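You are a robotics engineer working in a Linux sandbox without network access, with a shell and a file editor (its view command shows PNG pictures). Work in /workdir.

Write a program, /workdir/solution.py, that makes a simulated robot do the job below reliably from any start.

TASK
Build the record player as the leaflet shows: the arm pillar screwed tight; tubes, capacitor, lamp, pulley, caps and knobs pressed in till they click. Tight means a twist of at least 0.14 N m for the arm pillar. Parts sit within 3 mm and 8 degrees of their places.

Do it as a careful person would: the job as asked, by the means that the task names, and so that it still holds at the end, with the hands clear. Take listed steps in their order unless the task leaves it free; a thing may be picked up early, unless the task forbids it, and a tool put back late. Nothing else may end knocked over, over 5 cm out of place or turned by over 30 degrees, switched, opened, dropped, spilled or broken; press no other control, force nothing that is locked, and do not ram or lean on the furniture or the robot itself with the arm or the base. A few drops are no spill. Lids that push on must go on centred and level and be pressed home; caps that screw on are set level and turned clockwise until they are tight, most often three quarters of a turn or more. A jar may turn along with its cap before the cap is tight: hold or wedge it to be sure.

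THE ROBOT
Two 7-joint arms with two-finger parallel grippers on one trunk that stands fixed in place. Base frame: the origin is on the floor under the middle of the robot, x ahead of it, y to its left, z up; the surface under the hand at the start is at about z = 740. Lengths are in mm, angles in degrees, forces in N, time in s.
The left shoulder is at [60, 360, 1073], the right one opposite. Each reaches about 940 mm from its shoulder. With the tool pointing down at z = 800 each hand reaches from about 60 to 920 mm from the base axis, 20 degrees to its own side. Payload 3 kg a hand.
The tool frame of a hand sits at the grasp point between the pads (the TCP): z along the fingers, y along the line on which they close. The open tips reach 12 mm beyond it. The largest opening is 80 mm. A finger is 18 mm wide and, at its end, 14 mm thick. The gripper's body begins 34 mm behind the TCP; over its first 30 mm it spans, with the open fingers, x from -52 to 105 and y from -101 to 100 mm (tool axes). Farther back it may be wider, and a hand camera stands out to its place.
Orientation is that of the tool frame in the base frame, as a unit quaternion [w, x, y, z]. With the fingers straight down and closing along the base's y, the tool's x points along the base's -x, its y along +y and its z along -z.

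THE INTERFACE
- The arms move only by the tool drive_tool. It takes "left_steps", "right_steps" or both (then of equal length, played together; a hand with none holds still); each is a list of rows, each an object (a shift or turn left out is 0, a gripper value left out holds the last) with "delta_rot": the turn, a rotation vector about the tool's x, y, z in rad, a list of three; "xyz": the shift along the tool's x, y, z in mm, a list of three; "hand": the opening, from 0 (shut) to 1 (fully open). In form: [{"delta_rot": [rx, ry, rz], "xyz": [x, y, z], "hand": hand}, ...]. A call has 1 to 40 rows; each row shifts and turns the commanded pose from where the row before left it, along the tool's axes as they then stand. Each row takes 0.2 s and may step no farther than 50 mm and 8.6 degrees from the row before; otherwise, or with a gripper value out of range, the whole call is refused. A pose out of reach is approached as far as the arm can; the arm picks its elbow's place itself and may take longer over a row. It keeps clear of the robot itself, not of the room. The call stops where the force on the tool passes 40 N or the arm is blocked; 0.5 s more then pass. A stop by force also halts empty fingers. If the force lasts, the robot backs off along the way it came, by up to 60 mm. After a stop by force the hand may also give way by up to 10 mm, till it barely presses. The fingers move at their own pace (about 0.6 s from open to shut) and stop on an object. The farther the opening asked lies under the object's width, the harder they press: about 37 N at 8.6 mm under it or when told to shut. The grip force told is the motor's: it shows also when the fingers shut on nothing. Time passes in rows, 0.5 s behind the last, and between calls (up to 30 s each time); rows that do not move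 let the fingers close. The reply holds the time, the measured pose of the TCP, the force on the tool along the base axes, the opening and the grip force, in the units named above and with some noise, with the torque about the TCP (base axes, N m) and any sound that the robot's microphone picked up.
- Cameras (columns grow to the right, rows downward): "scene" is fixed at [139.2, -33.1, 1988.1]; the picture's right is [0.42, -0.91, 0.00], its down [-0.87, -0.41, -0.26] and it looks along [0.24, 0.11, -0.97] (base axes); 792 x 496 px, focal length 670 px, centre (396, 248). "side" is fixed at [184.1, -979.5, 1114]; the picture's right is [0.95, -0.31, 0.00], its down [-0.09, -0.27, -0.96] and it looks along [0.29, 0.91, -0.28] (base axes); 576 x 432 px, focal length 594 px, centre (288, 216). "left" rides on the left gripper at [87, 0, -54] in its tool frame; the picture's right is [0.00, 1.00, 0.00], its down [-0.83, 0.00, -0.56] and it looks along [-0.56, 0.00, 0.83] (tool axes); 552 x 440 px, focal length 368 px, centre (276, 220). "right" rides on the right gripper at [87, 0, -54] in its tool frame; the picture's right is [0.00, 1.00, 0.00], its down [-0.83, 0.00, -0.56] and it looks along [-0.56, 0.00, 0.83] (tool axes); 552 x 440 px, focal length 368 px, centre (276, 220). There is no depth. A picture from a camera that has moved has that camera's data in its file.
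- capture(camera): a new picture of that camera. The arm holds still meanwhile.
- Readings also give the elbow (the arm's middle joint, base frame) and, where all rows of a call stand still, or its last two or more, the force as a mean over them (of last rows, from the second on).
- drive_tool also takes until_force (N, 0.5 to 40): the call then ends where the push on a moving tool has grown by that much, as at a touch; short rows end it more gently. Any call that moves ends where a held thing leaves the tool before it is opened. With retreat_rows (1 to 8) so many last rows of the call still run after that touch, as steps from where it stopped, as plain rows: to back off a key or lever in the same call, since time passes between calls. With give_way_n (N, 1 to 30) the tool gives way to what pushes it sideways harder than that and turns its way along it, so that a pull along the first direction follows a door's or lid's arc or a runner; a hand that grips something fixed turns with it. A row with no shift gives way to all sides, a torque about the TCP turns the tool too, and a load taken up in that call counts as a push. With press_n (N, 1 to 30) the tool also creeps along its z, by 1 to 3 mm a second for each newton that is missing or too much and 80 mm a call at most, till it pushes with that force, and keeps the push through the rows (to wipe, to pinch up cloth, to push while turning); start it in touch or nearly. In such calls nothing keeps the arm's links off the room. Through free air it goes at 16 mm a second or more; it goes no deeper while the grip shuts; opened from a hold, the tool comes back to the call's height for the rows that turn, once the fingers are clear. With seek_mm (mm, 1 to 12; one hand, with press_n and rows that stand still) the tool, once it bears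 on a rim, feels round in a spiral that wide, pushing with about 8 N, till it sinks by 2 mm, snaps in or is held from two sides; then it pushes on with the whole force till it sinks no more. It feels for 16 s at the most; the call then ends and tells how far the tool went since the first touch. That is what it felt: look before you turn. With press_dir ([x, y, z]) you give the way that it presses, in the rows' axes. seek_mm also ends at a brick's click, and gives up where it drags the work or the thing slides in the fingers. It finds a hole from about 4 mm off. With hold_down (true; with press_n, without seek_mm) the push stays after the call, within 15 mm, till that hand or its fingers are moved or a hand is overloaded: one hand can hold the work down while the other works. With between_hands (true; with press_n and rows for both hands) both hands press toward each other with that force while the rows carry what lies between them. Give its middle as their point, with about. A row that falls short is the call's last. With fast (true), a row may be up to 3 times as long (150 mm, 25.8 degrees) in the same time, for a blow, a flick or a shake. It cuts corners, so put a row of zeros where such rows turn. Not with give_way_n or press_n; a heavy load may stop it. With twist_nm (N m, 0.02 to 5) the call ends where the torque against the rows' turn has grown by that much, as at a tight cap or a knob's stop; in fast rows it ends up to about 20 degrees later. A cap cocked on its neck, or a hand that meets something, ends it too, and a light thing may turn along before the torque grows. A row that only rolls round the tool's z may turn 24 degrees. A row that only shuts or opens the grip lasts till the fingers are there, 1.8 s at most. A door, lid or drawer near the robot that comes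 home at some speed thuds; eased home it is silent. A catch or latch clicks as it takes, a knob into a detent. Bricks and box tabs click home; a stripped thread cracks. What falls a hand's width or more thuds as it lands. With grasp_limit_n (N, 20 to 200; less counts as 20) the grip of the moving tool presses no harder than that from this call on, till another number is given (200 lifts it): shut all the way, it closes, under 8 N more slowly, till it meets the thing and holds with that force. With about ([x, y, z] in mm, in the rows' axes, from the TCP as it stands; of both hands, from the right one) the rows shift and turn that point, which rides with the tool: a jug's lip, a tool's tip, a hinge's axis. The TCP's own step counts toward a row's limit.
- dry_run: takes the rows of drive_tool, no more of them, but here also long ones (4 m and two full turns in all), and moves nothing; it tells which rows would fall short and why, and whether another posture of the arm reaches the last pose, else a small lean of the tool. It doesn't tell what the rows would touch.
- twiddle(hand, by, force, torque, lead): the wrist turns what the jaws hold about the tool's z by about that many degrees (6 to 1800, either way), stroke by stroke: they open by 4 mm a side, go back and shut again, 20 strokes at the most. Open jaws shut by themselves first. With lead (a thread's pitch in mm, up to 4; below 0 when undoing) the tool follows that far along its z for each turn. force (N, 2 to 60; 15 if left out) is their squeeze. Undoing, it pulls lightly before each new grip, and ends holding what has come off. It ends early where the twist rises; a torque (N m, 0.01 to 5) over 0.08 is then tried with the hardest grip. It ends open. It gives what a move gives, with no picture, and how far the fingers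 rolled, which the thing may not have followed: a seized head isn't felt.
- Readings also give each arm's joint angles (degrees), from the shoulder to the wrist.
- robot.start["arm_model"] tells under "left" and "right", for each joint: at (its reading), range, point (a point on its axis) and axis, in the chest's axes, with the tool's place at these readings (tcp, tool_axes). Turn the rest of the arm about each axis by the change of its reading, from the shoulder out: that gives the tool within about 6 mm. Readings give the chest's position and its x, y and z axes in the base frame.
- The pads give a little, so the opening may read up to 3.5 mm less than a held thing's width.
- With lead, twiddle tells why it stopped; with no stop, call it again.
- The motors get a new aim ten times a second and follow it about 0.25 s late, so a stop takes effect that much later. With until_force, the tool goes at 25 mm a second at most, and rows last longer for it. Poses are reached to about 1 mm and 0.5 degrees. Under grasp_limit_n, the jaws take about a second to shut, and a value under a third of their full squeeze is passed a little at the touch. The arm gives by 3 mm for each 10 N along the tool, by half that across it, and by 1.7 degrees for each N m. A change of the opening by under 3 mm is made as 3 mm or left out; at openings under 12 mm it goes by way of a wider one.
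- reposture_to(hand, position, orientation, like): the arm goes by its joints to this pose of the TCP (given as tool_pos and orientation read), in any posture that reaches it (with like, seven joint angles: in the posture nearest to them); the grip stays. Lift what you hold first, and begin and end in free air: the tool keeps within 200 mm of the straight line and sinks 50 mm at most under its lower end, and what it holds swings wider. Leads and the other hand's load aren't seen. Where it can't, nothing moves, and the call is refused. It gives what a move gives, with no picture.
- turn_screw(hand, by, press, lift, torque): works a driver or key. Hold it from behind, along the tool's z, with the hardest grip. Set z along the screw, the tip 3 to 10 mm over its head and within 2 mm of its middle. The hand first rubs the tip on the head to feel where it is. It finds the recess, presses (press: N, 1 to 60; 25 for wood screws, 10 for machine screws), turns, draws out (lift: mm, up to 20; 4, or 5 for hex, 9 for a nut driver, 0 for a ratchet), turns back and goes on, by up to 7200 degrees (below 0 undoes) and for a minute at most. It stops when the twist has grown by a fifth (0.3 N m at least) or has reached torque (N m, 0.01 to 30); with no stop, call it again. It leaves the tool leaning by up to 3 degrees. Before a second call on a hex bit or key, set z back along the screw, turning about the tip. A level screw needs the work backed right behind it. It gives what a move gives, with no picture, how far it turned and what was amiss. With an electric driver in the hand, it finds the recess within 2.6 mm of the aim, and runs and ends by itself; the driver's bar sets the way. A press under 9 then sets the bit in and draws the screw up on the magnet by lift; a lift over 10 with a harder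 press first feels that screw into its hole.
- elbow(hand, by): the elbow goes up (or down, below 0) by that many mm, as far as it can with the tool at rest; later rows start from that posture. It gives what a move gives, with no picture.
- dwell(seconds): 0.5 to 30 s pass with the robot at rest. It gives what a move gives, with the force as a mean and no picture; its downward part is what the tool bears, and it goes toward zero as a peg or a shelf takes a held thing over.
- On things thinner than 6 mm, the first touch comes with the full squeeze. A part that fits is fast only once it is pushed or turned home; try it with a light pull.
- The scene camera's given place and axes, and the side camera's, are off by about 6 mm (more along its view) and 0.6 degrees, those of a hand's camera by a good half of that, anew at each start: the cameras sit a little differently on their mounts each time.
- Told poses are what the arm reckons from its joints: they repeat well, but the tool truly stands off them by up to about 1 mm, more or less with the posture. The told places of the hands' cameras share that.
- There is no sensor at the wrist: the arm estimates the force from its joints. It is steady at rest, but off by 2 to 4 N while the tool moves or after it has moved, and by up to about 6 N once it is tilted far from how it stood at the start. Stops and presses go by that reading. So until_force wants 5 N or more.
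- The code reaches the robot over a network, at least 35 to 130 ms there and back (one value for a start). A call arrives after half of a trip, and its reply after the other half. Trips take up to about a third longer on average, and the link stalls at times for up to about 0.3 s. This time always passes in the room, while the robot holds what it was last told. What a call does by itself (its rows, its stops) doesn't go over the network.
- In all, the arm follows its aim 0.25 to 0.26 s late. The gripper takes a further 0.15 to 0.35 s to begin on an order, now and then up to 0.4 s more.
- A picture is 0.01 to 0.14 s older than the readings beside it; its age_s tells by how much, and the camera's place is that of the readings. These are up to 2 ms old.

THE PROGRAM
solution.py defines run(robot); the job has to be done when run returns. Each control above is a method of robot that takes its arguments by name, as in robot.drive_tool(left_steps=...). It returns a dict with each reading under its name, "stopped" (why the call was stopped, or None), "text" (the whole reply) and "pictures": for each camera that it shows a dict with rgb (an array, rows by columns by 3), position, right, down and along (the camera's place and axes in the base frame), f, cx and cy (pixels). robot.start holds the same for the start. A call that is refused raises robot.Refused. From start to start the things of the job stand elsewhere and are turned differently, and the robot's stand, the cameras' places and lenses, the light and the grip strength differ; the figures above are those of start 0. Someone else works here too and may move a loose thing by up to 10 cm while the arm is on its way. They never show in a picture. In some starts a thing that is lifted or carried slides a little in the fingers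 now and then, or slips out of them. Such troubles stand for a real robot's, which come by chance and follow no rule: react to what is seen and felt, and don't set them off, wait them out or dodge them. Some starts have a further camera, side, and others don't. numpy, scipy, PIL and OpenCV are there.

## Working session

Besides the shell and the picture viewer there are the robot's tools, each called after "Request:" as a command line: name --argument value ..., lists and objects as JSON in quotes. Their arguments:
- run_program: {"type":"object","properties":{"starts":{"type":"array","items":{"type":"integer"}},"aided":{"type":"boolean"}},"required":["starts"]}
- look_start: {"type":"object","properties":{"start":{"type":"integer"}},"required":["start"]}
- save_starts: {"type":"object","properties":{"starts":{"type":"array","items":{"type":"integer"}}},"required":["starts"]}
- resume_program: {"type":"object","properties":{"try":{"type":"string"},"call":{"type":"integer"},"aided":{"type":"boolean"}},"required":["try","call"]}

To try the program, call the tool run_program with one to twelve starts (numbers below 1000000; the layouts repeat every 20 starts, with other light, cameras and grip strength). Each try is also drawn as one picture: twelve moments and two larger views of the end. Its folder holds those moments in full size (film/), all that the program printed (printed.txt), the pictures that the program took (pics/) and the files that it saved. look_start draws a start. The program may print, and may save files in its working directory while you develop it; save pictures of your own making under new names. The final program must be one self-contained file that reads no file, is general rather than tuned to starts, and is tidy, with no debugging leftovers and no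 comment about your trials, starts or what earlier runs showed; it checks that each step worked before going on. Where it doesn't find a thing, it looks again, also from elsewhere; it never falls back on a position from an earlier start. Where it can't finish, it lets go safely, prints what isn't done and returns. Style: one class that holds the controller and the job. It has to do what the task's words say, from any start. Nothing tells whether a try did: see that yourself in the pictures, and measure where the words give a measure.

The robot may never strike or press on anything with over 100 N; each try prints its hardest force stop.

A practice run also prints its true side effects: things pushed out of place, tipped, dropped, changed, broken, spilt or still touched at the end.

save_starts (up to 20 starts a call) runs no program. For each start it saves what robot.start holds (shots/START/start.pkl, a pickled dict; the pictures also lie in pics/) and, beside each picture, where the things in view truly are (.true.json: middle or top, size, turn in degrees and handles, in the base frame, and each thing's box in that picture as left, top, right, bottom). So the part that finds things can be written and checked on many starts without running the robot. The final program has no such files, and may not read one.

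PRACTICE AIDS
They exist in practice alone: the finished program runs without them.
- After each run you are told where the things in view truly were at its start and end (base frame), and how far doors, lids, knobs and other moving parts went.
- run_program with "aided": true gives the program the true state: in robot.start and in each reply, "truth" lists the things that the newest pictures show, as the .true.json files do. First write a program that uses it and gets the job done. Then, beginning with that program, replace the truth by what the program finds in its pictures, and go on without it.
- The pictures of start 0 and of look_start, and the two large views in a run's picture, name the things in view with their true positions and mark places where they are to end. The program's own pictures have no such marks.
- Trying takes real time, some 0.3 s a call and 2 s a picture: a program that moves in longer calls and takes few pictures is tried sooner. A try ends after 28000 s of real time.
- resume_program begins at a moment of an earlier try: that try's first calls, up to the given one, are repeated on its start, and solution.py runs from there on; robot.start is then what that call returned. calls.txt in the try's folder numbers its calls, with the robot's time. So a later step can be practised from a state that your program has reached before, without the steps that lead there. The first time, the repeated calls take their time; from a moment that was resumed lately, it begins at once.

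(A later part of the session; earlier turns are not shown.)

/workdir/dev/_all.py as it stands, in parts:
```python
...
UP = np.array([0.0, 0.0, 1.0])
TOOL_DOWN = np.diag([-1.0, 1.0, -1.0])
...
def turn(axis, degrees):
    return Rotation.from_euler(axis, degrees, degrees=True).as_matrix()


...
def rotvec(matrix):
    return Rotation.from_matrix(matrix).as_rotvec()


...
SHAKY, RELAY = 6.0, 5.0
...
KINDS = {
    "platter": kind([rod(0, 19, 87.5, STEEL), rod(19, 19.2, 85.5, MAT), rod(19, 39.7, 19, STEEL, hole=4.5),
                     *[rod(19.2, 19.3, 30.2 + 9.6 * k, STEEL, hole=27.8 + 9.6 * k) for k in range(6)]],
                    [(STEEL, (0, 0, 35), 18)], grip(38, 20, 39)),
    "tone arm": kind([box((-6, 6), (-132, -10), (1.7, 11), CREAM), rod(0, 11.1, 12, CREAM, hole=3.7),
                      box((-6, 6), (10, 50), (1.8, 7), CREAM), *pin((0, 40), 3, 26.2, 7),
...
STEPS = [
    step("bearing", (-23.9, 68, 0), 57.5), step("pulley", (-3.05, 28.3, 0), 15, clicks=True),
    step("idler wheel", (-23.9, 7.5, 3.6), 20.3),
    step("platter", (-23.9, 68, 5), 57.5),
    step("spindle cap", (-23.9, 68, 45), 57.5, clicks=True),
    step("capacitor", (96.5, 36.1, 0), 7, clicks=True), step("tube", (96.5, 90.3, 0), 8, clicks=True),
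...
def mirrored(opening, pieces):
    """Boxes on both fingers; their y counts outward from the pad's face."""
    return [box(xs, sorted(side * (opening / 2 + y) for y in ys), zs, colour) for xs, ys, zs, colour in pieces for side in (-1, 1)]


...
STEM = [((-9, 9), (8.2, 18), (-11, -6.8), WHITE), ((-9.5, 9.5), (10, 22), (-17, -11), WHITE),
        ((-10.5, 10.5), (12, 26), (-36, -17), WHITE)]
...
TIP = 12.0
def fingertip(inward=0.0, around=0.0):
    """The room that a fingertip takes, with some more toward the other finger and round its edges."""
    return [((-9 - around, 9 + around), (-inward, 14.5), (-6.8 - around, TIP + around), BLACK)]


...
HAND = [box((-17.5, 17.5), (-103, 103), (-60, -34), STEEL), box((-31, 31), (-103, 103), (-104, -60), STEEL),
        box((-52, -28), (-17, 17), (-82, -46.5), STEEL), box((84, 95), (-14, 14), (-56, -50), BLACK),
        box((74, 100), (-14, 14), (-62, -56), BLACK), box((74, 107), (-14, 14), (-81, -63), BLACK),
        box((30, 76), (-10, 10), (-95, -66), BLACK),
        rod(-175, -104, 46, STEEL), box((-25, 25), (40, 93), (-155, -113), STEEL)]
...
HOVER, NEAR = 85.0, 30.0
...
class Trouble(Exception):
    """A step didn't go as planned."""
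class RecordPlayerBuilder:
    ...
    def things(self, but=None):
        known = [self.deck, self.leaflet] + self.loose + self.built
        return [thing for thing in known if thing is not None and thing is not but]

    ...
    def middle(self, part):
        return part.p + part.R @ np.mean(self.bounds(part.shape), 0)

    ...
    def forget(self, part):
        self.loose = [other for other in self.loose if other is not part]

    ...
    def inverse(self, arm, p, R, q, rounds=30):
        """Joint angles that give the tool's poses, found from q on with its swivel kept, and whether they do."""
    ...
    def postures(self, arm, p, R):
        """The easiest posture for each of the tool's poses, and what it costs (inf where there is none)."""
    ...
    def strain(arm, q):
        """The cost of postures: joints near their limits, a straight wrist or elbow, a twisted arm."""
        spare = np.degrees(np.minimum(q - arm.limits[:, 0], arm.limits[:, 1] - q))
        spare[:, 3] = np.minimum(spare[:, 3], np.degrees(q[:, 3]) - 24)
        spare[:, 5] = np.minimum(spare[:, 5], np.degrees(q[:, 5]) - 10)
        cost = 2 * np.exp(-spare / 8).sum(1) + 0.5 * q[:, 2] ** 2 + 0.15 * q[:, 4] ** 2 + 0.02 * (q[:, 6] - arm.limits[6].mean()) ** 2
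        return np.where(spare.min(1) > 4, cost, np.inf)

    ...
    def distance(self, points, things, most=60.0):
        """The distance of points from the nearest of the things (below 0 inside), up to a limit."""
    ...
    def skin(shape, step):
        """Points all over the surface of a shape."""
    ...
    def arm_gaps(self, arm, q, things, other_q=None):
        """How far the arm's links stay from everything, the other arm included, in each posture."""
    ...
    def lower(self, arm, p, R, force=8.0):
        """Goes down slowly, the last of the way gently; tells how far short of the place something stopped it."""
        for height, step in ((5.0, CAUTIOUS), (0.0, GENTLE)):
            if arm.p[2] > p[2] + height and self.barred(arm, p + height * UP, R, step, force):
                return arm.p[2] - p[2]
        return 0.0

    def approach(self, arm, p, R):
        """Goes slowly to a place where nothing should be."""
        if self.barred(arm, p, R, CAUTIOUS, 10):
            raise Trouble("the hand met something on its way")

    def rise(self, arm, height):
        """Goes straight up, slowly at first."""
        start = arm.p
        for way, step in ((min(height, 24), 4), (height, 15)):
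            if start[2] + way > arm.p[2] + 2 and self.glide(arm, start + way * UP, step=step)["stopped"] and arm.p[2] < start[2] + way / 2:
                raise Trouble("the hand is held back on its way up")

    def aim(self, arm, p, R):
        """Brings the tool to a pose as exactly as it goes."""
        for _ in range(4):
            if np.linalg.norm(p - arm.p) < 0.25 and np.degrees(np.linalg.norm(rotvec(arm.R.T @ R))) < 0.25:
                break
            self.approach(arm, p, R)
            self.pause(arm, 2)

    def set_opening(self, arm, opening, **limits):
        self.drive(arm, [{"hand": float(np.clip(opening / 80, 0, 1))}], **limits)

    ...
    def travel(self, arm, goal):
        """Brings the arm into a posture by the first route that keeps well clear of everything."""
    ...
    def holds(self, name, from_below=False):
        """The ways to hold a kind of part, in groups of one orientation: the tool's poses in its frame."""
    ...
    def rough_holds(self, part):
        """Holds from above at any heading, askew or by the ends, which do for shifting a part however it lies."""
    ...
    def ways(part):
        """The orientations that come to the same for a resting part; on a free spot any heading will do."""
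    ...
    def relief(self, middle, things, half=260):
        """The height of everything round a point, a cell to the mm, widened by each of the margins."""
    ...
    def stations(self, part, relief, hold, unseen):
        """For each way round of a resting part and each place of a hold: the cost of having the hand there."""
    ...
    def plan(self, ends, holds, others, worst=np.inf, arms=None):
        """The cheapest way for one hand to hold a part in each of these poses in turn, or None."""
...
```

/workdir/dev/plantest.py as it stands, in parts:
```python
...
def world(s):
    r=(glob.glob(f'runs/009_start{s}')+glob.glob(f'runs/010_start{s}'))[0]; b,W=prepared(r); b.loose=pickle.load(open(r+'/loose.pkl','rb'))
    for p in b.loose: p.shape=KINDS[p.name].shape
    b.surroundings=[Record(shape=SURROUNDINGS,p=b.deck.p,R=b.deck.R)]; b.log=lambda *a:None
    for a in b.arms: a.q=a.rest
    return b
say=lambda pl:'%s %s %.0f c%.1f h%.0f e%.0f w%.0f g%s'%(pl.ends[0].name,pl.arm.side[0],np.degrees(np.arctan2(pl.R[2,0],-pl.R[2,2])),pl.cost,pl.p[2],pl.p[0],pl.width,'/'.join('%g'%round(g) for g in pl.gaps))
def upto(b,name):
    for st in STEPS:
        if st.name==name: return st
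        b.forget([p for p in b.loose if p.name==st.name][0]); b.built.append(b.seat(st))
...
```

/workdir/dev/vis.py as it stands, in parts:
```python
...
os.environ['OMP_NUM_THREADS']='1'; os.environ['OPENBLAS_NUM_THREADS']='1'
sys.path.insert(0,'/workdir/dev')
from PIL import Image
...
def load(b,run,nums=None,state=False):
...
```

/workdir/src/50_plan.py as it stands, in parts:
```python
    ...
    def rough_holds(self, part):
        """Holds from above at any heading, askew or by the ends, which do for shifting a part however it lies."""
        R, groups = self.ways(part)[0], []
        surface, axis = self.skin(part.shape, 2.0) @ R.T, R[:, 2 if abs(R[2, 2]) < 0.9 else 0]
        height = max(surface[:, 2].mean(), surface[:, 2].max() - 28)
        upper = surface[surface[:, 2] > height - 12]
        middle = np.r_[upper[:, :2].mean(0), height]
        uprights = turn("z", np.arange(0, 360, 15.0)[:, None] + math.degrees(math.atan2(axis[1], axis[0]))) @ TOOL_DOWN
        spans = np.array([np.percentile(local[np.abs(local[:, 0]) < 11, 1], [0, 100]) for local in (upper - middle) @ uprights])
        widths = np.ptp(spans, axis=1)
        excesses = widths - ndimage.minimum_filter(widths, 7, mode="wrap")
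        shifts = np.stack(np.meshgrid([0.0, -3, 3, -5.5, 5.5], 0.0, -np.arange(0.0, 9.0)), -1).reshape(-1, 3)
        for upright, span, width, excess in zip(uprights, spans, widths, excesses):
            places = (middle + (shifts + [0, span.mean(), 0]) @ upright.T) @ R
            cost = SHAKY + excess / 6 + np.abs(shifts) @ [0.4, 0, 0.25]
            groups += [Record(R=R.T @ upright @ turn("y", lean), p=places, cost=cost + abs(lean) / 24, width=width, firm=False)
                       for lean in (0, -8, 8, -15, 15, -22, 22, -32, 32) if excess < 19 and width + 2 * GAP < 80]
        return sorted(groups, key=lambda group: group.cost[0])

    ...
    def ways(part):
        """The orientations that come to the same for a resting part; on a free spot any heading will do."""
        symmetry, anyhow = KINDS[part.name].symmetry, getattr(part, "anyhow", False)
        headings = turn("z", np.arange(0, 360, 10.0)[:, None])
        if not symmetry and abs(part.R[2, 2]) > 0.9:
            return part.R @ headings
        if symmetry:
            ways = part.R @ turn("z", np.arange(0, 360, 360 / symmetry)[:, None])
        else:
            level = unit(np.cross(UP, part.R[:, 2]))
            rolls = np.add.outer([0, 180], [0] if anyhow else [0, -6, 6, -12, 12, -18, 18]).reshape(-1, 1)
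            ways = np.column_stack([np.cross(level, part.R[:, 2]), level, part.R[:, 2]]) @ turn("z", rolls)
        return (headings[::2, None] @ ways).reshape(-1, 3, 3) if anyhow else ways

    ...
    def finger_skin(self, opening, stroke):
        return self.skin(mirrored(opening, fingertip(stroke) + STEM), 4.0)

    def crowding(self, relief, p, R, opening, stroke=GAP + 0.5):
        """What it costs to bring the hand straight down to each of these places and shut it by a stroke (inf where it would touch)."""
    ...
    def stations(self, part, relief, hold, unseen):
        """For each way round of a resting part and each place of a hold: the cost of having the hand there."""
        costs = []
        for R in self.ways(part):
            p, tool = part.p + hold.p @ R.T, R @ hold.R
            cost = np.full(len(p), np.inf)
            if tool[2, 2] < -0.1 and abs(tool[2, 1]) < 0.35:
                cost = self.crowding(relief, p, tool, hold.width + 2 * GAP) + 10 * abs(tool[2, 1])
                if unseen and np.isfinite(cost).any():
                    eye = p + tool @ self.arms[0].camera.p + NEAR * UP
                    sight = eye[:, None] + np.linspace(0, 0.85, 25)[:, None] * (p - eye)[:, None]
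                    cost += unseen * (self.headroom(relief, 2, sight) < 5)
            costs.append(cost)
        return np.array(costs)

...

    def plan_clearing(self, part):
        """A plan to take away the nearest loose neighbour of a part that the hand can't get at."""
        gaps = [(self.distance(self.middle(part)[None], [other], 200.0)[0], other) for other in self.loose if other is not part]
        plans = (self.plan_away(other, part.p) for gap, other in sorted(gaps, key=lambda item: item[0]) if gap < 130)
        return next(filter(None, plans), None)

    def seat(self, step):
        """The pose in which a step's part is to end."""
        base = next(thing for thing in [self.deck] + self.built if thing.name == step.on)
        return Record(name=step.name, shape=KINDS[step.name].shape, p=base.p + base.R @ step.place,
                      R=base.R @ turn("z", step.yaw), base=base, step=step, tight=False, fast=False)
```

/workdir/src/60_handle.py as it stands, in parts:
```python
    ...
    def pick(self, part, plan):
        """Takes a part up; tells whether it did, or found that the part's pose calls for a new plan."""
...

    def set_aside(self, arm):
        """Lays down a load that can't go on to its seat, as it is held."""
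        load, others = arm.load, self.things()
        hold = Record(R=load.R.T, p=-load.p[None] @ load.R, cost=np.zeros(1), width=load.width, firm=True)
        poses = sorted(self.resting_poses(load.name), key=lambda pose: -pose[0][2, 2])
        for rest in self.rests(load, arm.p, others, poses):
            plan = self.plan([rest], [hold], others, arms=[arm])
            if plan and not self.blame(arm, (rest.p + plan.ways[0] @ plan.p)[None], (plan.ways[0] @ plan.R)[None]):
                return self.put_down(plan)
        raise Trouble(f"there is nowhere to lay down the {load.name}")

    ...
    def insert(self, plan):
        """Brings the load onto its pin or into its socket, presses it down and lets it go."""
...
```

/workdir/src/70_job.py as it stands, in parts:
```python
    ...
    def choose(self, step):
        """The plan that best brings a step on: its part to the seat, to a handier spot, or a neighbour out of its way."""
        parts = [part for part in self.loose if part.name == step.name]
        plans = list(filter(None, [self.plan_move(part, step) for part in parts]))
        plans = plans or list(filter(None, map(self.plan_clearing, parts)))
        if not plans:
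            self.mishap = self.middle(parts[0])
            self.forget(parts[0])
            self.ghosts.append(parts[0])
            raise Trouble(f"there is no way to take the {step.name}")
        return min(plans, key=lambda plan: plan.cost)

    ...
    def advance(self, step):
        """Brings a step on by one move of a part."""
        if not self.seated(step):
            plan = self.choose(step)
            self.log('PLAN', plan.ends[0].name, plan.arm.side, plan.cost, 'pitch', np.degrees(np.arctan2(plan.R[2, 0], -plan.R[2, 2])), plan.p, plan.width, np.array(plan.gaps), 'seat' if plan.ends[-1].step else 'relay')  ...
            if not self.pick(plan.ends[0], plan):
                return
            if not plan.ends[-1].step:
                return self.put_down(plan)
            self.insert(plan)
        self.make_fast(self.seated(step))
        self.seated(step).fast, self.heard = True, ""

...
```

```bash
cd /workdir; cat > dev/t.py <<'E'
from plantest import *
b=world(10); p=[p for p in b.loose if p.name=='lamp'][0]
print(b.deck.p,b.middle(p),p.R[:,2],b.leaflet.p,np.degrees(np.arctan2(*b.leaflet.R[1::-1,0])))
print([(q.name,b.middle(q).round()) for q in b.loose if np.linalg.norm(q.p-p.p)<260])
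def test():
    O=b.things(but=p); rel=b.relief(p.p,O+b.columns); H=b.holds('lamp')+b.rough_holds(p)
    ok=[h for h in H if np.isfinite(b.stations(p,rel,h,0)).any()]; print('room',len(ok),len(H))
    pl=b.plan([p],H,O); print(pl and say(pl))
    for h in ok[::max(1,len(ok)//12)]:
        c=b.stations(p,rel,h,0); w,k=np.unravel_index(c.argmin(),c.shape); R=b.ways(p)[w]; P=p.p+R@h.p[k]; T=R@h.R
        a=b.arms[1]; q,cost=b.postures(a,P[None],T[None]); q2,ok2=b.inverse(a,P[None]+HOVER*UP,T[None],q,10)
        print(h.firm,'z',T[:,2],'x',T[:,0],'crowd %.1f'%c.min(),'strain',cost,ok2,b.arm_gaps(a,q,O),b.arm_gaps(a,q2,O),np.degrees(q[0]).round())
test()
E
timeout 400 python dev/t.py; ls shots/10/pics
```

```text
[674.45 -50.13 802.33] [857.05 -80.19 749.33] [0.7  0.71 0.  ] [924.87  31.78 744.18] -1.8630080749492128
[('spindle cap', array([854., 136., 748.])), ('pivot cap', array([ 808., -248.,  749.])), ('lamp', array([857., -80., 749.])), ('counterweight', array([ 729., -249.,  747.]))]
room 33 253
None
False z [-0.07  0.07 -0.99] x [-0.86 -0.51  0.03] crowd 4.4 strain [inf] [False] [60.] [60.] [ 18.  87.   2.  20.   3.  75. -13.]
False z [-0.12 -0.07 -0.99] x [-0.86 -0.5   0.14] crowd 1.9 strain [inf] [False] [60.] [60.] [ 20.  87.  -1.  19.  -1.  81. -10.]
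False z [-0.07  0.07 -0.99] x [-0.96 -0.27  0.05] crowd 2.8 strain [inf] [False] [60.] [60.] [18. 87.  2. 20.  3. 75.  2.]
False z [-0.22 -0.13 -0.97] x [-0.83 -0.49  0.26] crowd 3.4 strain [inf] [False] [60.] [60.] [ 20.  87.  -1.  18.  -1.  88. -10.]
False z [ 0.07 -0.07 -0.99] x [ 0.96 -0.25  0.09] crowd 2.4 strain [inf] [False] [60.] [60.] [  21.   87.   -2.   21.   -3.   69. -143.]
False z [-0.13 -0.04 -0.99] x [-0.96 -0.26  0.14] crowd 0.3 strain [inf] [False] [60.] [60.] [19. 87.  0. 19.  0. 81.  4.]
False z [-0. -0. -1.] x [-1.   -0.01 -0.  ] crowd 1.9 strain [inf] [False] [60.] [60.] [19. 87. -0. 20.  0. 72. 19.]
False z [-0.25 -0.07 -0.97] x [-0.93 -0.25  0.26] crowd 0.0 strain [inf] [False] [60.] [60.] [19. 87.  0. 18.  0. 89.  4.]
False z [-0.01  0.11 -0.99] x [-0.97  0.26  0.04] crowd 2.9 strain [inf] [False] [60.] [60.] [18. 87.  3. 21.  3. 70. 32.]
False z [ 0.01 -0.11 -0.99] x [ 0.97 -0.26  0.04] crowd 4.4 strain [inf] [False] [60.] [60.] [  21.   87.   -3.   20.   -3.   74. -143.]
False z [-0.14 -0.   -0.99] x [-0.99 -0.01  0.14] crowd 0.3 strain [inf] [False] [60.] [60.] [19. 87.  1. 19.  1. 81. 18.]
False z [-0.36 -0.1  -0.93] x [-0.89 -0.24  0.37] crowd 0.0 strain [inf] [False] [60.] [60.] [19. 86.  1. 18.  1. 96.  4.]
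False z [ 0.18  0.01 -0.98] x [ 0.95 -0.26  0.17] crowd 3.9 strain [inf] [False] [60.] [60.] [  20.   88.   -1.   23.   -2.   60. -144.]
False z [-0.26 -0.   -0.97] x [-0.97 -0.01  0.26] crowd 0.0 strain [inf] [False] [60.] [60.] [18. 87.  2. 18.  2. 88. 18.]
False z [-0.36  0.1  -0.93] x [-0.9   0.24  0.37] crowd 0.0 strain [inf] [False] [60.] [60.] [15. 87.  6. 18.  4. 92. 31.]
False z [-0.37 -0.   -0.93] x [-0.93 -0.    0.37] crowd 0.0 strain [inf] [False] [60.] [60.] [17. 86.  3. 18.  2. 95. 18.]
False z [-0.53 -0.   -0.85] x [-0.85 -0.    0.53] crowd 0.3 strain [inf] [False] [60.] [60.] [ 16.  86.   5.  18.   3. 104.  18.]
000_left.json
000_left.png
000_left.true.json
000_right.json
000_right.png
000_right.true.json
000_scene.json
000_scene.png
000_scene.true.json
000_side.json
000_side.png
000_side.true.json
```

```bash
cd /workdir; cat > dev/t.py <<'E'
from plantest import *
b=world(10); p=[p for p in b.loose if p.name=='lamp'][0]; c=b.middle(p); a=b.arms[1]
G=np.array(list(product(np.r_[-40:41:5,140:221:5],np.arange(-50,51,2.5),np.arange(-30,31,5.))))
R=turn('z',G[:,:1])@turn('y',G[:,1:2])@turn('x',G[:,2:3])@TOOL_DOWN
hand=b.skin(HAND,5.); fing=b.skin(mirrored(30,fingertip()+STEM),3.)
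for built in (0,1):
  if built: upto(b,'lamp')
  O=b.things(but=p); res=[]
  for off in ([0,0,6],[0,0,9],[5,0,6],[-5,0,6],[5,0,9],[-5,0,9]):
    P=c-R@np.array(off,float)
    q,ok=b.inverse(a,P,R,np.tile(np.radians([18,80,0,40,0,80,0]),(len(P),1))+np.outer(np.abs(G[:,0])>90,[0,0,0,0,0,0,-2.4]),25)
    for k in np.flatnonzero(ok):
        h=b.distance(P[k]+hand[::7]@R[k].T,O,10.).min()
        if h<0: continue
        h=b.distance(P[k]+hand@R[k].T,O,10.).min(); f=P[k]+fing@R[k].T
        res.append((min(h,f[:,2].min()-b.table+3),h,f[:,2].min()-b.table,*G[k],*off,np.degrees(q[k,3]),b.strain(a,q[k:k+1])[0]))
  res.sort(key=lambda r:-r[0]); print(built,len(res)); print(np.array(res[:14]).round(1))
E
timeout 560 python dev/t.py
```

```text
0 71
[[  0.9   1.7  -2.1 180.   12.5 -15.   -5.    0.    9.   30.4   1.4]
 [  0.5   0.5  -2.2 200.   17.5 -15.   -5.    0.    9.   26.5   inf]
 [ -0.   -0.   -2.1 170.   10.  -15.   -5.    0.    9.   26.7   inf]
 [ -0.   -0.   -2.2 190.   15.  -15.   -5.    0.    9.   31.2   1.4]
 [ -0.2  -0.2  -2.3 205.   20.  -15.   -5.    0.    9.   33.8   2.2]
 [ -0.5  -0.5  -2.7 185.   15.  -10.   -5.    0.    6.   32.2   1.2]
 [ -0.6  -0.6  -2.2 185.   15.  -15.   -5.    0.    9.   38.3   0.7]
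 [ -0.6  -0.6   0.1 205.   17.5 -10.   -5.    0.    9.   26.6   inf]
 [ -1.4   1.3  -4.4 175.   10.  -20.   -5.    0.    9.   30.    1.4]
 [ -1.5   1.7  -4.5 180.   12.5 -20.   -5.    0.    9.   35.8   0.9]
 [ -1.5   0.   -4.5 200.   20.  -20.   -5.    0.    9.   35.1   2.1]
 [ -1.5  -1.5  -2.7 200.   17.5 -10.   -5.    0.    6.   31.5   1.5]
 [ -1.5  -0.8  -4.5 180.   15.  -20.   -5.    0.    9.   43.8   0.5]
 [ -1.5  -0.2  -4.5 185.   15.  -20.   -5.    0.    9.   39.    0.8]]
1 60
[[  0.9   1.7  -2.1 180.   12.5 -15.   -5.    0.    9.   30.4   1.4]
 [ -0.   -0.   -2.1 170.   10.  -15.   -5.    0.    9.   26.7   inf]
 [ -0.   -0.   -2.2 190.   15.  -15.   -5.    0.    9.   31.2   1.4]
 [ -0.5  -0.5  -2.7 185.   15.  -10.   -5.    0.    6.   32.2   1.2]
 [ -0.6  -0.6  -2.2 185.   15.  -15.   -5.    0.    9.   38.3   0.7]
 [ -1.4   1.3  -4.4 175.   10.  -20.   -5.    0.    9.   30.    1.4]
 [ -1.5   1.7  -4.5 180.   12.5 -20.   -5.    0.    9.   35.8   0.9]
 [ -1.5   0.   -4.5 200.   20.  -20.   -5.    0.    9.   35.1   2.1]
 [ -1.5  -0.8  -4.5 180.   15.  -20.   -5.    0.    9.   43.8   0.5]
 [ -1.5  -0.2  -4.5 185.   15.  -20.   -5.    0.    9.   39.    0.8]
 [ -1.5   1.   -4.5 190.   15.  -20.   -5.    0.    9.   26.9   inf]
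 [ -1.5   0.1  -4.5 195.   17.5 -20.   -5.    0.    9.   33.2   1.5]
 [ -2.   -0.8  -5.  175.   12.5 -15.   -5.    0.    6.   34.4   0.9]
 [ -2.    1.7  -5.  180.   12.5 -15.   -5.    0.    6.   26.6   inf]]
```

```bash
cd /workdir; cat > /tmp/e.py <<'E'
import sys; sys.path.insert(0,'/workdir/dev'); from edit import *
sub('50_plan.py','''        symmetry, anyhow = KINDS[part.name].symmetry''','''        if part.name not in KINDS:
            return part.R[None]
        symmetry, anyhow = KINDS[part.name].symmetry''')
sub('50_plan.py','''    def plan_clearing(self, part):''','''    def nudges(self, part, foot, heading):
        """Poses of the shut hand, about the foot of a part, from which its fingertips would push it toward a heading."""
        body, way, groups = self.skin(part.shape, 2.0) @ part.R.T + part.p - foot, turn("z", heading)[:, 0], []
        for quarter, pitch, roll in product((0, 90, 180, 270), (0, -8, 8, -15, 15, -22, 22, -32, 32), (0, -10, 10, -18, 18)):
            R, places = turn("z", heading + quarter) @ turn("y", pitch) @ turn("x", roll) @ TOOL_DOWN, []
            tips = self.finger_skin(0.0, 0.0) @ R.T
            for height in np.linspace(3, max(3, 0.55 * body[:, 2].max()), 3):
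                p = (height - tips[:, 2].min()) * UP - TIP * R[:, 2] * [1, 1, 0]
                low = (tips + p)[tips[:, 2] + p[2] < body[:, 2].max() + 2]
                places.append(p + way * ((body @ way).min() - (low @ way).max() - 4))
            if self.distance(foot + places[0] + self.hand_skin[::3] @ R.T, [part], 5.0).min() > 3:
                cost = np.array([0.0, 0.3, 1.0]) + (abs(pitch) + abs(roll)) / 24
                groups.append(Record(R=R, p=np.array(places), cost=cost, width=0.0, firm=False))
        return sorted(groups, key=lambda group: group.cost[0])

    def plan_nudge(self, part):
        """A plan to push a part that the hand can't take to the nearest place where it can."""
        others, body = self.things(but=part), self.skin(part.shape, 3.0) @ part.R.T + part.p
        foot = np.r_[self.middle(part)[:2], body[:, 2].min()]
        body = body[body[:, 2] > foot[2] + 4]
        holds = self.holds(part.name, part.R[2, 2] < -0.5) + self.rough_holds(part)
        headings = list(np.arange(0, 360, 30) + np.degrees(rotvec(self.deck.R)[2]))
        for length in (25, 50, 100, 170):
            for heading in list(headings):
                shifts = np.outer(np.linspace(0, length, 1 + length // 25), turn("z", heading)[:, 0])
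                room = self.distance(body + shifts[:, None], others, 3.0).min(1)
                borne = self.distance(foot + shifts - 3 * UP, others) < 0
                ends, plan = [Record(name="nudge", p=foot + shift, R=np.eye(3), step=None) for shift in shifts], None
                if room.min() > room[0] - 1 and np.ptp(borne * 1) == 0 and self.distance(ends[-1].p, self.surroundings) > 40:
                    plan = self.plan(ends, self.nudges(part, foot, heading), others)
                pushed = Record(name=part.name, p=part.p + 0.8 * shifts[-1], R=part.R)
                if not plan:
                    headings.remove(heading)
                elif self.plan([pushed], holds, others, 2 * SHAKY):
                    plan.part, plan.cost = part, plan.cost + 6 * RELAY
                    return plan
        return None

    def plan_clearing(self, part):''')
sub('60_handle.py','''    def set_aside(self, arm):''','''    def nudge(self, plan):
        """Pushes a part along with the shut fingertips; it has to be found anew afterward."""
        arm, (start, *_, end) = plan.arm, plan.ends
        self.attempt = Record(arm=arm, p=start.p + plan.p, R=plan.R)
        self.travel(arm, plan.hovers[0])
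        self.set_opening(arm, 0)
        self.approach(arm, self.attempt.p + NEAR * UP, plan.R)
        self.aim(arm, self.attempt.p + NEAR * UP, plan.R)
        if self.lower(arm, self.attempt.p, plan.R) > 1.5:
            raise Trouble(f"the fingers met something beside the {plan.part.name}")
        self.forget(plan.part)
        self.mishap = end.p
        self.approach(arm, end.p + plan.p, plan.R)
        self.rise(arm, HOVER)

    def set_aside(self, arm):''')
sub('70_job.py','''        plans = plans or list(filter(None, map(self.plan_clearing, parts)))
''','''        plans = plans or list(filter(None, map(self.plan_nudge, parts))) or list(filter(None, map(self.plan_clearing, parts)))
''')
sub('70_job.py','''to a handier spot, or a neighbour out of its way."""''','''or to a handier spot, or a neighbour out of its way."""''')
sub('70_job.py','''            if not self.pick(plan.ends[0], plan):''','''            if plan.ends[0].name == "nudge":
                return self.nudge(plan)
            if not self.pick(plan.ends[0], plan):''')
E
python /tmp/e.py; cat > dev/t.py <<'E'
from plantest import *
def tell(b,p):
    t0=time.time(); pl=b.plan_nudge(p)
    print(p.name,(b.middle(p)-b.deck.p).round(),pl and (pl.arm.side,round(pl.cost-30,1),(pl.ends[-1].p-pl.ends[0].p).round().tolist(),pl.p.round().tolist(),pl.R[:,2].round(2).tolist()),round(time.time()-t0),flush=True)
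if sys.argv[1]=='1':
    b=world(10); upto(b,'lamp'); tell(b,[p for p in b.loose if p.name=='lamp'][0])
for s,k,P,R,on,c in pickle.load(open(f'/tmp/fall{sys.argv[1]}.pkl','rb')):
    if c is None:
        b=world(s)
        for x in STEPS[:k]: b.forget([p for p in b.loose if p.name==x.name][0]); b.built.append(b.seat(x))
        p=[p for p in b.loose if p.name==STEPS[k].name][0]; p.p,p.R=P,R; tell(b,p)
E
(ALL=0 timeout 540 python dev/t.py 2 > /tmp/f2.txt 2>&1 &); timeout 540 python dev/t.py 1; sleep 20; cat /tmp/f2.txt
```

```text
lamp [183. -30. -53.] None 10
arm rest [ -91. -190.  -51.] ('left', np.float64(1.6), [-50.0, 0.0, 0.0], [47.0, -5.0, 24.0], [0.0, 0.37, -0.93]) 7
arm rest [-147.  -58.  -55.] None 14
tube [ -2. 191. -47.] ('right', np.float64(2.0), [170.0, 0.0, 0.0], [-64.0, 4.0, 25.0], [0.0, -0.37, -0.93]) 15
pivot cap [   7. -130.    9.] None 6
arm rest [ -58. -192.  -51.] ('left', np.float64(2.2), [-100.0, 0.0, 0.0], [43.0, -3.0, 29.0], [0.0, 0.26, -0.97]) 10
tube [-150.   93.  -47.] ('left', np.float64(6.6), [0.0, 100.0, 0.0], [-4.0, -63.0, 25.0], [0.37, -0.0, -0.93]) 13
counterweight [ 139. -124.  -55.] ('right', np.float64(13.4), [-0.0, 25.0, 0.0], [4.0, -33.0, 24.0], [-0.36, 0.31, -0.88]) 5
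pivot cap [ -77. -107.   11.] None 5
control knob [-140. -168.  -50.] None 3
counterweight [  89. -128.    7.] None 4
```

```bash
cd /workdir; grep -c "def plan_nudge" src/50_plan.py; grep -c "def nudge" src/60_handle.py; cat > dev/t.py <<'E'
from plantest import *
b=world(10); upto(b,'lamp'); part=[p for p in b.loose if p.name=='lamp'][0]; a=b.arms[1]
O=b.things(but=part); body=b.skin(part.shape,3.)@part.R.T+part.p; foot=np.r_[b.middle(part)[:2],body[:,2].min()]
rel=b.relief(foot,O+b.columns)
for heading in range(0,360,30):
    H=b.nudges(part,foot,heading); n=m=0; best=[]
    for h in H:
        c=b.crowding(rel,foot+h.p,h.R,6.)
        n+=np.isfinite(c).any()
        if np.isfinite(c).any():
            q,s=b.postures(a,foot+h.p,np.tile(h.R,(3,1,1))); t=c+s
            if np.isfinite(t).any(): m+=1; best.append((t.min().round(1),h.R[:,2].round(2).tolist()))
    print(heading,len(H),n,m,sorted(best)[:2])
holds=b.holds('lamp')+b.rough_holds(part)
for d in ((0,-20),(0,-40),(0,-80),(0,-120),(10,0),(20,0),(35,0),(10,-17),(20,-35),(35,-20)):
    pl=b.plan([Record(name='lamp',p=part.p+[*d,0],R=part.R)],holds,O); print(d,pl and (round(pl.cost,1),pl.firm))
E
timeout 500 python dev/t.py
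```

```text
1
1
0 180 30 0 []
30 180 8 0 []
60 180 10 0 []
90 180 27 1 [(np.float64(4.0), [0.13, 0.31, -0.94])]
120 180 13 1 [(np.float64(3.2), [0.23, 0.33, -0.91])]
150 180 9 0 []
180 180 21 3 [(np.float64(1.1), [0.36, 0.31, -0.88]), (np.float64(1.6), [0.37, 0.17, -0.91])]
210 180 4 0 []
240 180 8 0 []
270 180 22 0 []
300 180 6 0 []
330 180 4 0 []
(0, -20) None
(0, -40) None
(0, -80) (np.float64(13.3), False)
(0, -120) (np.float64(9.9), False)
(10, 0) None
(20, 0) None
(35, 0) None
(10, -17) (np.float64(16.7), False)
(20, -35) (np.float64(11.8), False)
(35, -20) (np.float64(16.3), False)
```

```bash
cd /workdir; cat > /tmp/e.py <<'E'
import sys; sys.path.insert(0,'/workdir/dev'); from edit import *
cut('50_plan.py','''        body, way, groups = self.skin(part.shape, 2.0)''','''    def plan_nudge(''','''        body, (way, aside, _) = self.skin(part.shape, 2.0) @ part.R.T + part.p - foot, turn("z", heading).T
        heights, offsets, groups = np.linspace(3, max(3, 0.6 * body[:, 2].max()), 3), np.array([0, -3.5, 3.5, -7, 7]), []
        for quarter, pitch, roll in product((0, 90, 180, 270), range(-30, 31, 5), (0, -10, 10, -18, 18)):
            R, places = turn("z", heading + quarter) @ turn("y", pitch) @ turn("x", roll) @ TOOL_DOWN, []
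            tips = self.finger_skin(0.0, 0.0) @ R.T
            for height in heights:
                p = (height - tips[:, 2].min()) * UP - TIP * R[:, 2] * [1, 1, 0]
                low = (tips + p)[tips[:, 2] + p[2] < body[:, 2].max() + 2]
                places += list(p + way * ((body @ way).min() - (low @ way).max() - 3) + np.outer(offsets, aside))
            if self.distance(foot + places[0] + self.hand_skin[::3] @ R.T, [part], 5.0).min() > 3:
                cost = np.add.outer([0.0, 0.3, 1.0], offsets ** 2 / 25).ravel() + (abs(pitch) + abs(roll)) / 24
                groups.append(Record(R=R, p=np.array(places), cost=cost, width=0.0, firm=False))
        return sorted(groups, key=lambda group: group.cost[0])

''')
sub('50_plan.py','for length in (25, 50, 100, 170):','for length in (25, 50, 75, 100, 125, 175):')
sub('50_plan.py','holds, others, 2 * SHAKY):','holds, others, 2.5 * SHAKY):')
E
python /tmp/e.py; sed -i 's/c=b.crowding(rel,foot+h.p,h.R,6.)/c=b.crowding(rel,foot+h.p,h.R,6.)+h.cost/; s/np.tile(h.R,(3,1,1))/np.tile(h.R,(15,1,1))/; s/h.R\[:,2\].round(2).tolist()/h.R[:,2].round(2).tolist(),h.p[t.argmin()].round().tolist()/; /^holds=/,$d' dev/t.py; echo 't0=time.time(); pl=b.plan_nudge(part); print(pl and (pl.cost-30,pl.p,pl.R,pl.ends[-1].p-pl.ends[0].p),time.time()-t0)' >> dev/t.py; timeout 500 python dev/t.py
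```

```text
0 260 49 1 [(np.float64(5.4), [0.09, 0.17, -0.98], [-26.0, -2.0, 26.0])]
30 260 20 0 []
60 260 22 0 []
90 260 53 3 [(np.float64(4.4), [0.17, 0.31, -0.94], [2.0, -33.0, 24.0]), (np.float64(5.0), [0.17, 0.17, -0.97], [1.0, -32.0, 26.0])]
120 260 32 2 [(np.float64(4.8), [0.2, 0.32, -0.93], [11.0, -27.0, 27.0]), (np.float64(7.6), [0.27, 0.36, -0.89], [13.0, -26.0, 28.0])]
150 260 20 0 []
180 260 37 8 [(np.float64(3.3), [0.42, 0.17, -0.89], [26.0, -2.0, 20.0]), (np.float64(3.5), [0.4, 0.31, -0.86], [25.0, -4.0, 21.0])]
210 260 15 0 []
240 260 22 0 []
270 260 43 0 []
300 260 15 0 []
330 260 11 0 []
None 42.644935607910156
```

```bash
cd /workdir; cat > dev/t.py <<'E'
from plantest import *
b=world(10); upto(b,'lamp'); part=[p for p in b.loose if p.name=='lamp'][0]; a=b.arms[1]
O=b.things(but=part); body=b.skin(part.shape,2.)@part.R.T+part.p; foot=np.r_[b.middle(part)[:2],body[:,2].min()]; body-=foot
G=np.array(list(product(np.r_[-30:31:10,150:221:10],np.arange(-40,41,2.5),np.arange(-30,31,5.))))
R=turn('z',G[:,:1])@turn('y',G[:,1:2])@turn('x',G[:,2:3])@TOOL_DOWN
hand=b.skin(HAND,5.); fs=b.finger_skin(0.,0.)
for heading in (270,300):
  way,aside,_=turn('z',heading).T; res=[]
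  for h,o in product((7,11),(0,7)):
    P=[]
    for r in R:
        tips=fs@r.T; p=(h-tips[:,2].min())*UP-TIP*r[:,2]*[1,1,0]; low=(tips+p)[tips[:,2]+p[2]<20]
        P.append(foot+p+way*((body@way).min()-(low@way).max()-3)+o*aside)
    P=np.array(P)
    q,ok=b.inverse(a,P,R,np.tile(np.radians([18,80,0,40,0,80,0]),(len(P),1))+np.outer(np.abs(G[:,0])>90,[0,0,0,0,0,0,-2.4]),25)
    for k in np.flatnonzero(ok):
        if b.distance(P[k]+hand[::7]@R[k].T,O,10.).min()<0: continue
        d=b.distance(P[k]+hand@R[k].T,O,10.); res.append((d.min(),*G[k],h,o,np.degrees(q[k,3]),b.strain(a,q[k:k+1])[0],*hand[d.argmin()]))
  res.sort(key=lambda r:-r[0]); print(heading,len(res)); print(np.array(res[:8]).round(1))
E
timeout 560 python dev/t.py
```

```text
270 29
[[  3.5 180.   15.  -30.   11.    7.   35.4   1.1 -52.   -7.3 -50.9]
 [  3.3 180.   15.  -25.   11.    7.   34.2   1.1 -52.  -12.1 -46.5]
 [  2.9 180.   15.  -20.   11.    7.   28.8   1.6 -52.   -2.4 -50.9]
 [  2.5 180.   15.  -30.    7.    7.   30.6   1.6 -52.   -7.3 -55.4]
 [  2.3 180.   15.  -25.    7.    7.   30.4   1.5 -52.  -12.1 -50.9]
 [  2.2 190.   20.  -30.   11.    7.   29.7   2.2 -52.  -17.  -50.9]
 [  1.5 170.   10.  -25.   11.    7.   26.4   inf -52.   17.  -55.4]
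 [  1.2 170.   10.  -30.   11.    7.   36.3   0.9 -52.   17.  -55.4]]
300 1
[[ -0.9 180.    7.5 -15.   11.    0.   29.4   1.4 -52.   17.  -46.5]]
```

```bash
cd /workdir; cat > /tmp/e.py <<'E'
import sys; sys.path.insert(0,'/workdir/dev'); from edit import *
sub('50_plan.py','for lean in (0, -8, 8, -15, 15, -22, 22, -32, 32) if excess','for lean in range(-35, 36, 5) if excess')
E
python /tmp/e.py; cat > dev/t.py <<'E'
from plantest import *
b=world(10); upto(b,'lamp'); part=[p for p in b.loose if p.name=='lamp'][0]; O=b.things(but=part)
yaw=int(sys.argv[1]); c=b.middle(part); part.R=turn('z',yaw)@part.R; part.p+=c-b.middle(part)
holds=b.holds('lamp')+b.rough_holds(part)
for dy in (0,-20,-40):
    row=[]
    for dx in (-45,-30,10,20,30,45):
        pl=b.plan([Record(name='lamp',p=part.p+[dx,dy,0],R=part.R)],holds,O); row.append(pl and round(float(pl.cost),1))
    print(yaw,dy,row,flush=True)
E
(ALL=0 timeout 540 python dev/t.py 45 > /tmp/f2.txt 2>&1 &); timeout 540 python dev/t.py 0; sleep 10; cat /tmp/f2.txt
```

```text
0 0 [None, None, None, None, None, None]
0 -20 [None, None, 14.3, 13.7, 13.7, None]
0 -40 [None, 14.6, 12.4, 11.4, 11.2, 15.5]
45 0 [None, None, 15.5, 13.7, 15.4, None]
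45 -20 [None, None, 11.6, 10.7, 11.6, 15.6]
45 -40 [13.4, 13.7, 10.9, 9.8, 9.8, 11.5]
```

```bash
cd /workdir; cat > /tmp/e.py <<'E'
import sys; sys.path.insert(0,'/workdir/dev'); from edit import *
sub('50_plan.py','0.6 * body[:, 2].max()), 3), np.array([0, -3.5, 3.5, -7, 7])','0.65 * body[:, 2].max()), 3), np.array([0, -3, 3, -6, 6, -8.5, 8.5])')
sub('50_plan.py','(0, -10, 10, -18, 18)):','(0, -10, 10, -18, 18, -25, 25)):')
sub('50_plan.py','abs(tool[2, 1]) < 0.35','abs(tool[2, 1]) < 0.45')
E
python /tmp/e.py; cat > dev/t.py <<'E'
from plantest import *
b=world(10); upto(b,'lamp'); part=[p for p in b.loose if p.name=='lamp'][0]; a=b.arms[1]
O=b.things(but=part); p0=part.p.copy()
for d in ([0,0,0],[2,0,0],[-1,1,0]):
    part.p=p0+d; body=b.skin(part.shape,3.)@part.R.T+part.p; foot=np.r_[b.middle(part)[:2],body[:,2].min()]
    rel=b.relief(foot,O+b.columns); H=b.nudges(part,foot,270); best=[]
    for h in H:
        c=b.crowding(rel,foot+h.p,h.R,6.)+h.cost
        if np.isfinite(c).any():
            q,s=b.postures(a,foot+h.p,np.tile(h.R,(len(c),1,1))); t=c+s
            best+=[(t[k].round(1),h.R[:,2].round(2).tolist(),h.p[k].round().tolist()) for k in np.flatnonzero(np.isfinite(t))]
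    print(d,len(best),sorted(best)[:3])
part.p=p0
t0=time.time(); pl=b.plan_nudge(part); print(pl and (pl.cost-30,pl.p,pl.R,pl.ends[-1].p-pl.ends[0].p),time.time()-t0)
E
timeout 500 python dev/t.py
```

```text
[0, 0, 0] 2 [(np.float64(8.4), [0.23, 0.42, -0.88], [3.0, 27.0, 30.0]), (np.float64(8.9), [0.23, 0.42, -0.88], [6.0, 27.0, 30.0])]
[2, 0, 0] 1 [(np.float64(7.3), [0.23, 0.42, -0.88], [3.0, 27.0, 30.0])]
[-1, 1, 0] 1 [(np.float64(8.7), [0.23, 0.42, -0.88], [6.0, 27.0, 30.0])]
None 64.86475801467896
```

```bash
cd /workdir; ls; ls src dev; wc -l src/*.py; du -sh runs; ls runs | tail -30
```

```text
dev
pics
runs
shots
solution.py
src
start0
view
dev:
_all.py
base.py
build.py
carrytest.py
colours.py
crops.py
deckfit.py
e1.py
e2.py
e3.py
e4.py
e5.py
e6.py
e7.py
e8.py
e9.py
edit.py
falltest.py
fast.py
findtest.py
geo.py
hand.py
hooks.py
inhand.py
inspecttest.py
kin.py
montage.py
noway.py
partcrops.py
partfit.py
plantest.py
rechecktest.py
rect.py
shapefit.py
show.py
slides.py
slidetest.py
src_v1
t.py
t10.py
t2.py
truths.pkl
vis.py
why.py
x_drop.py

src:
00_head.py
10_models.py
12_robot.py
20_vision.py
30_find.py
40_arms.py
45_look.py
50_plan.py
60_handle.py
70_job.py
99_run.py
    90 src/00_head.py
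   120 src/10_models.py
    75 src/12_robot.py
   206 src/20_vision.py
   297 src/30_find.py
   346 src/40_arms.py
   138 src/45_look.py
   274 src/50_plan.py
   288 src/60_handle.py
   163 src/70_job.py
     4 src/99_run.py
  2001 total
2.4G	runs
020_start0
020_start1
020_start11
020_start12
020_start2
020_start3
020_start4
020_start5
020_start6
020_start7
020_start8
020_start9
021_start0
021_start1
021_start2
021_start3
021_start4
021_start5
022_start3
022_start5
022_start6
022_start7
022_start8
022_start9
023_start10
023_start11
023_start12
023_start13
023_start14
023_start15
```

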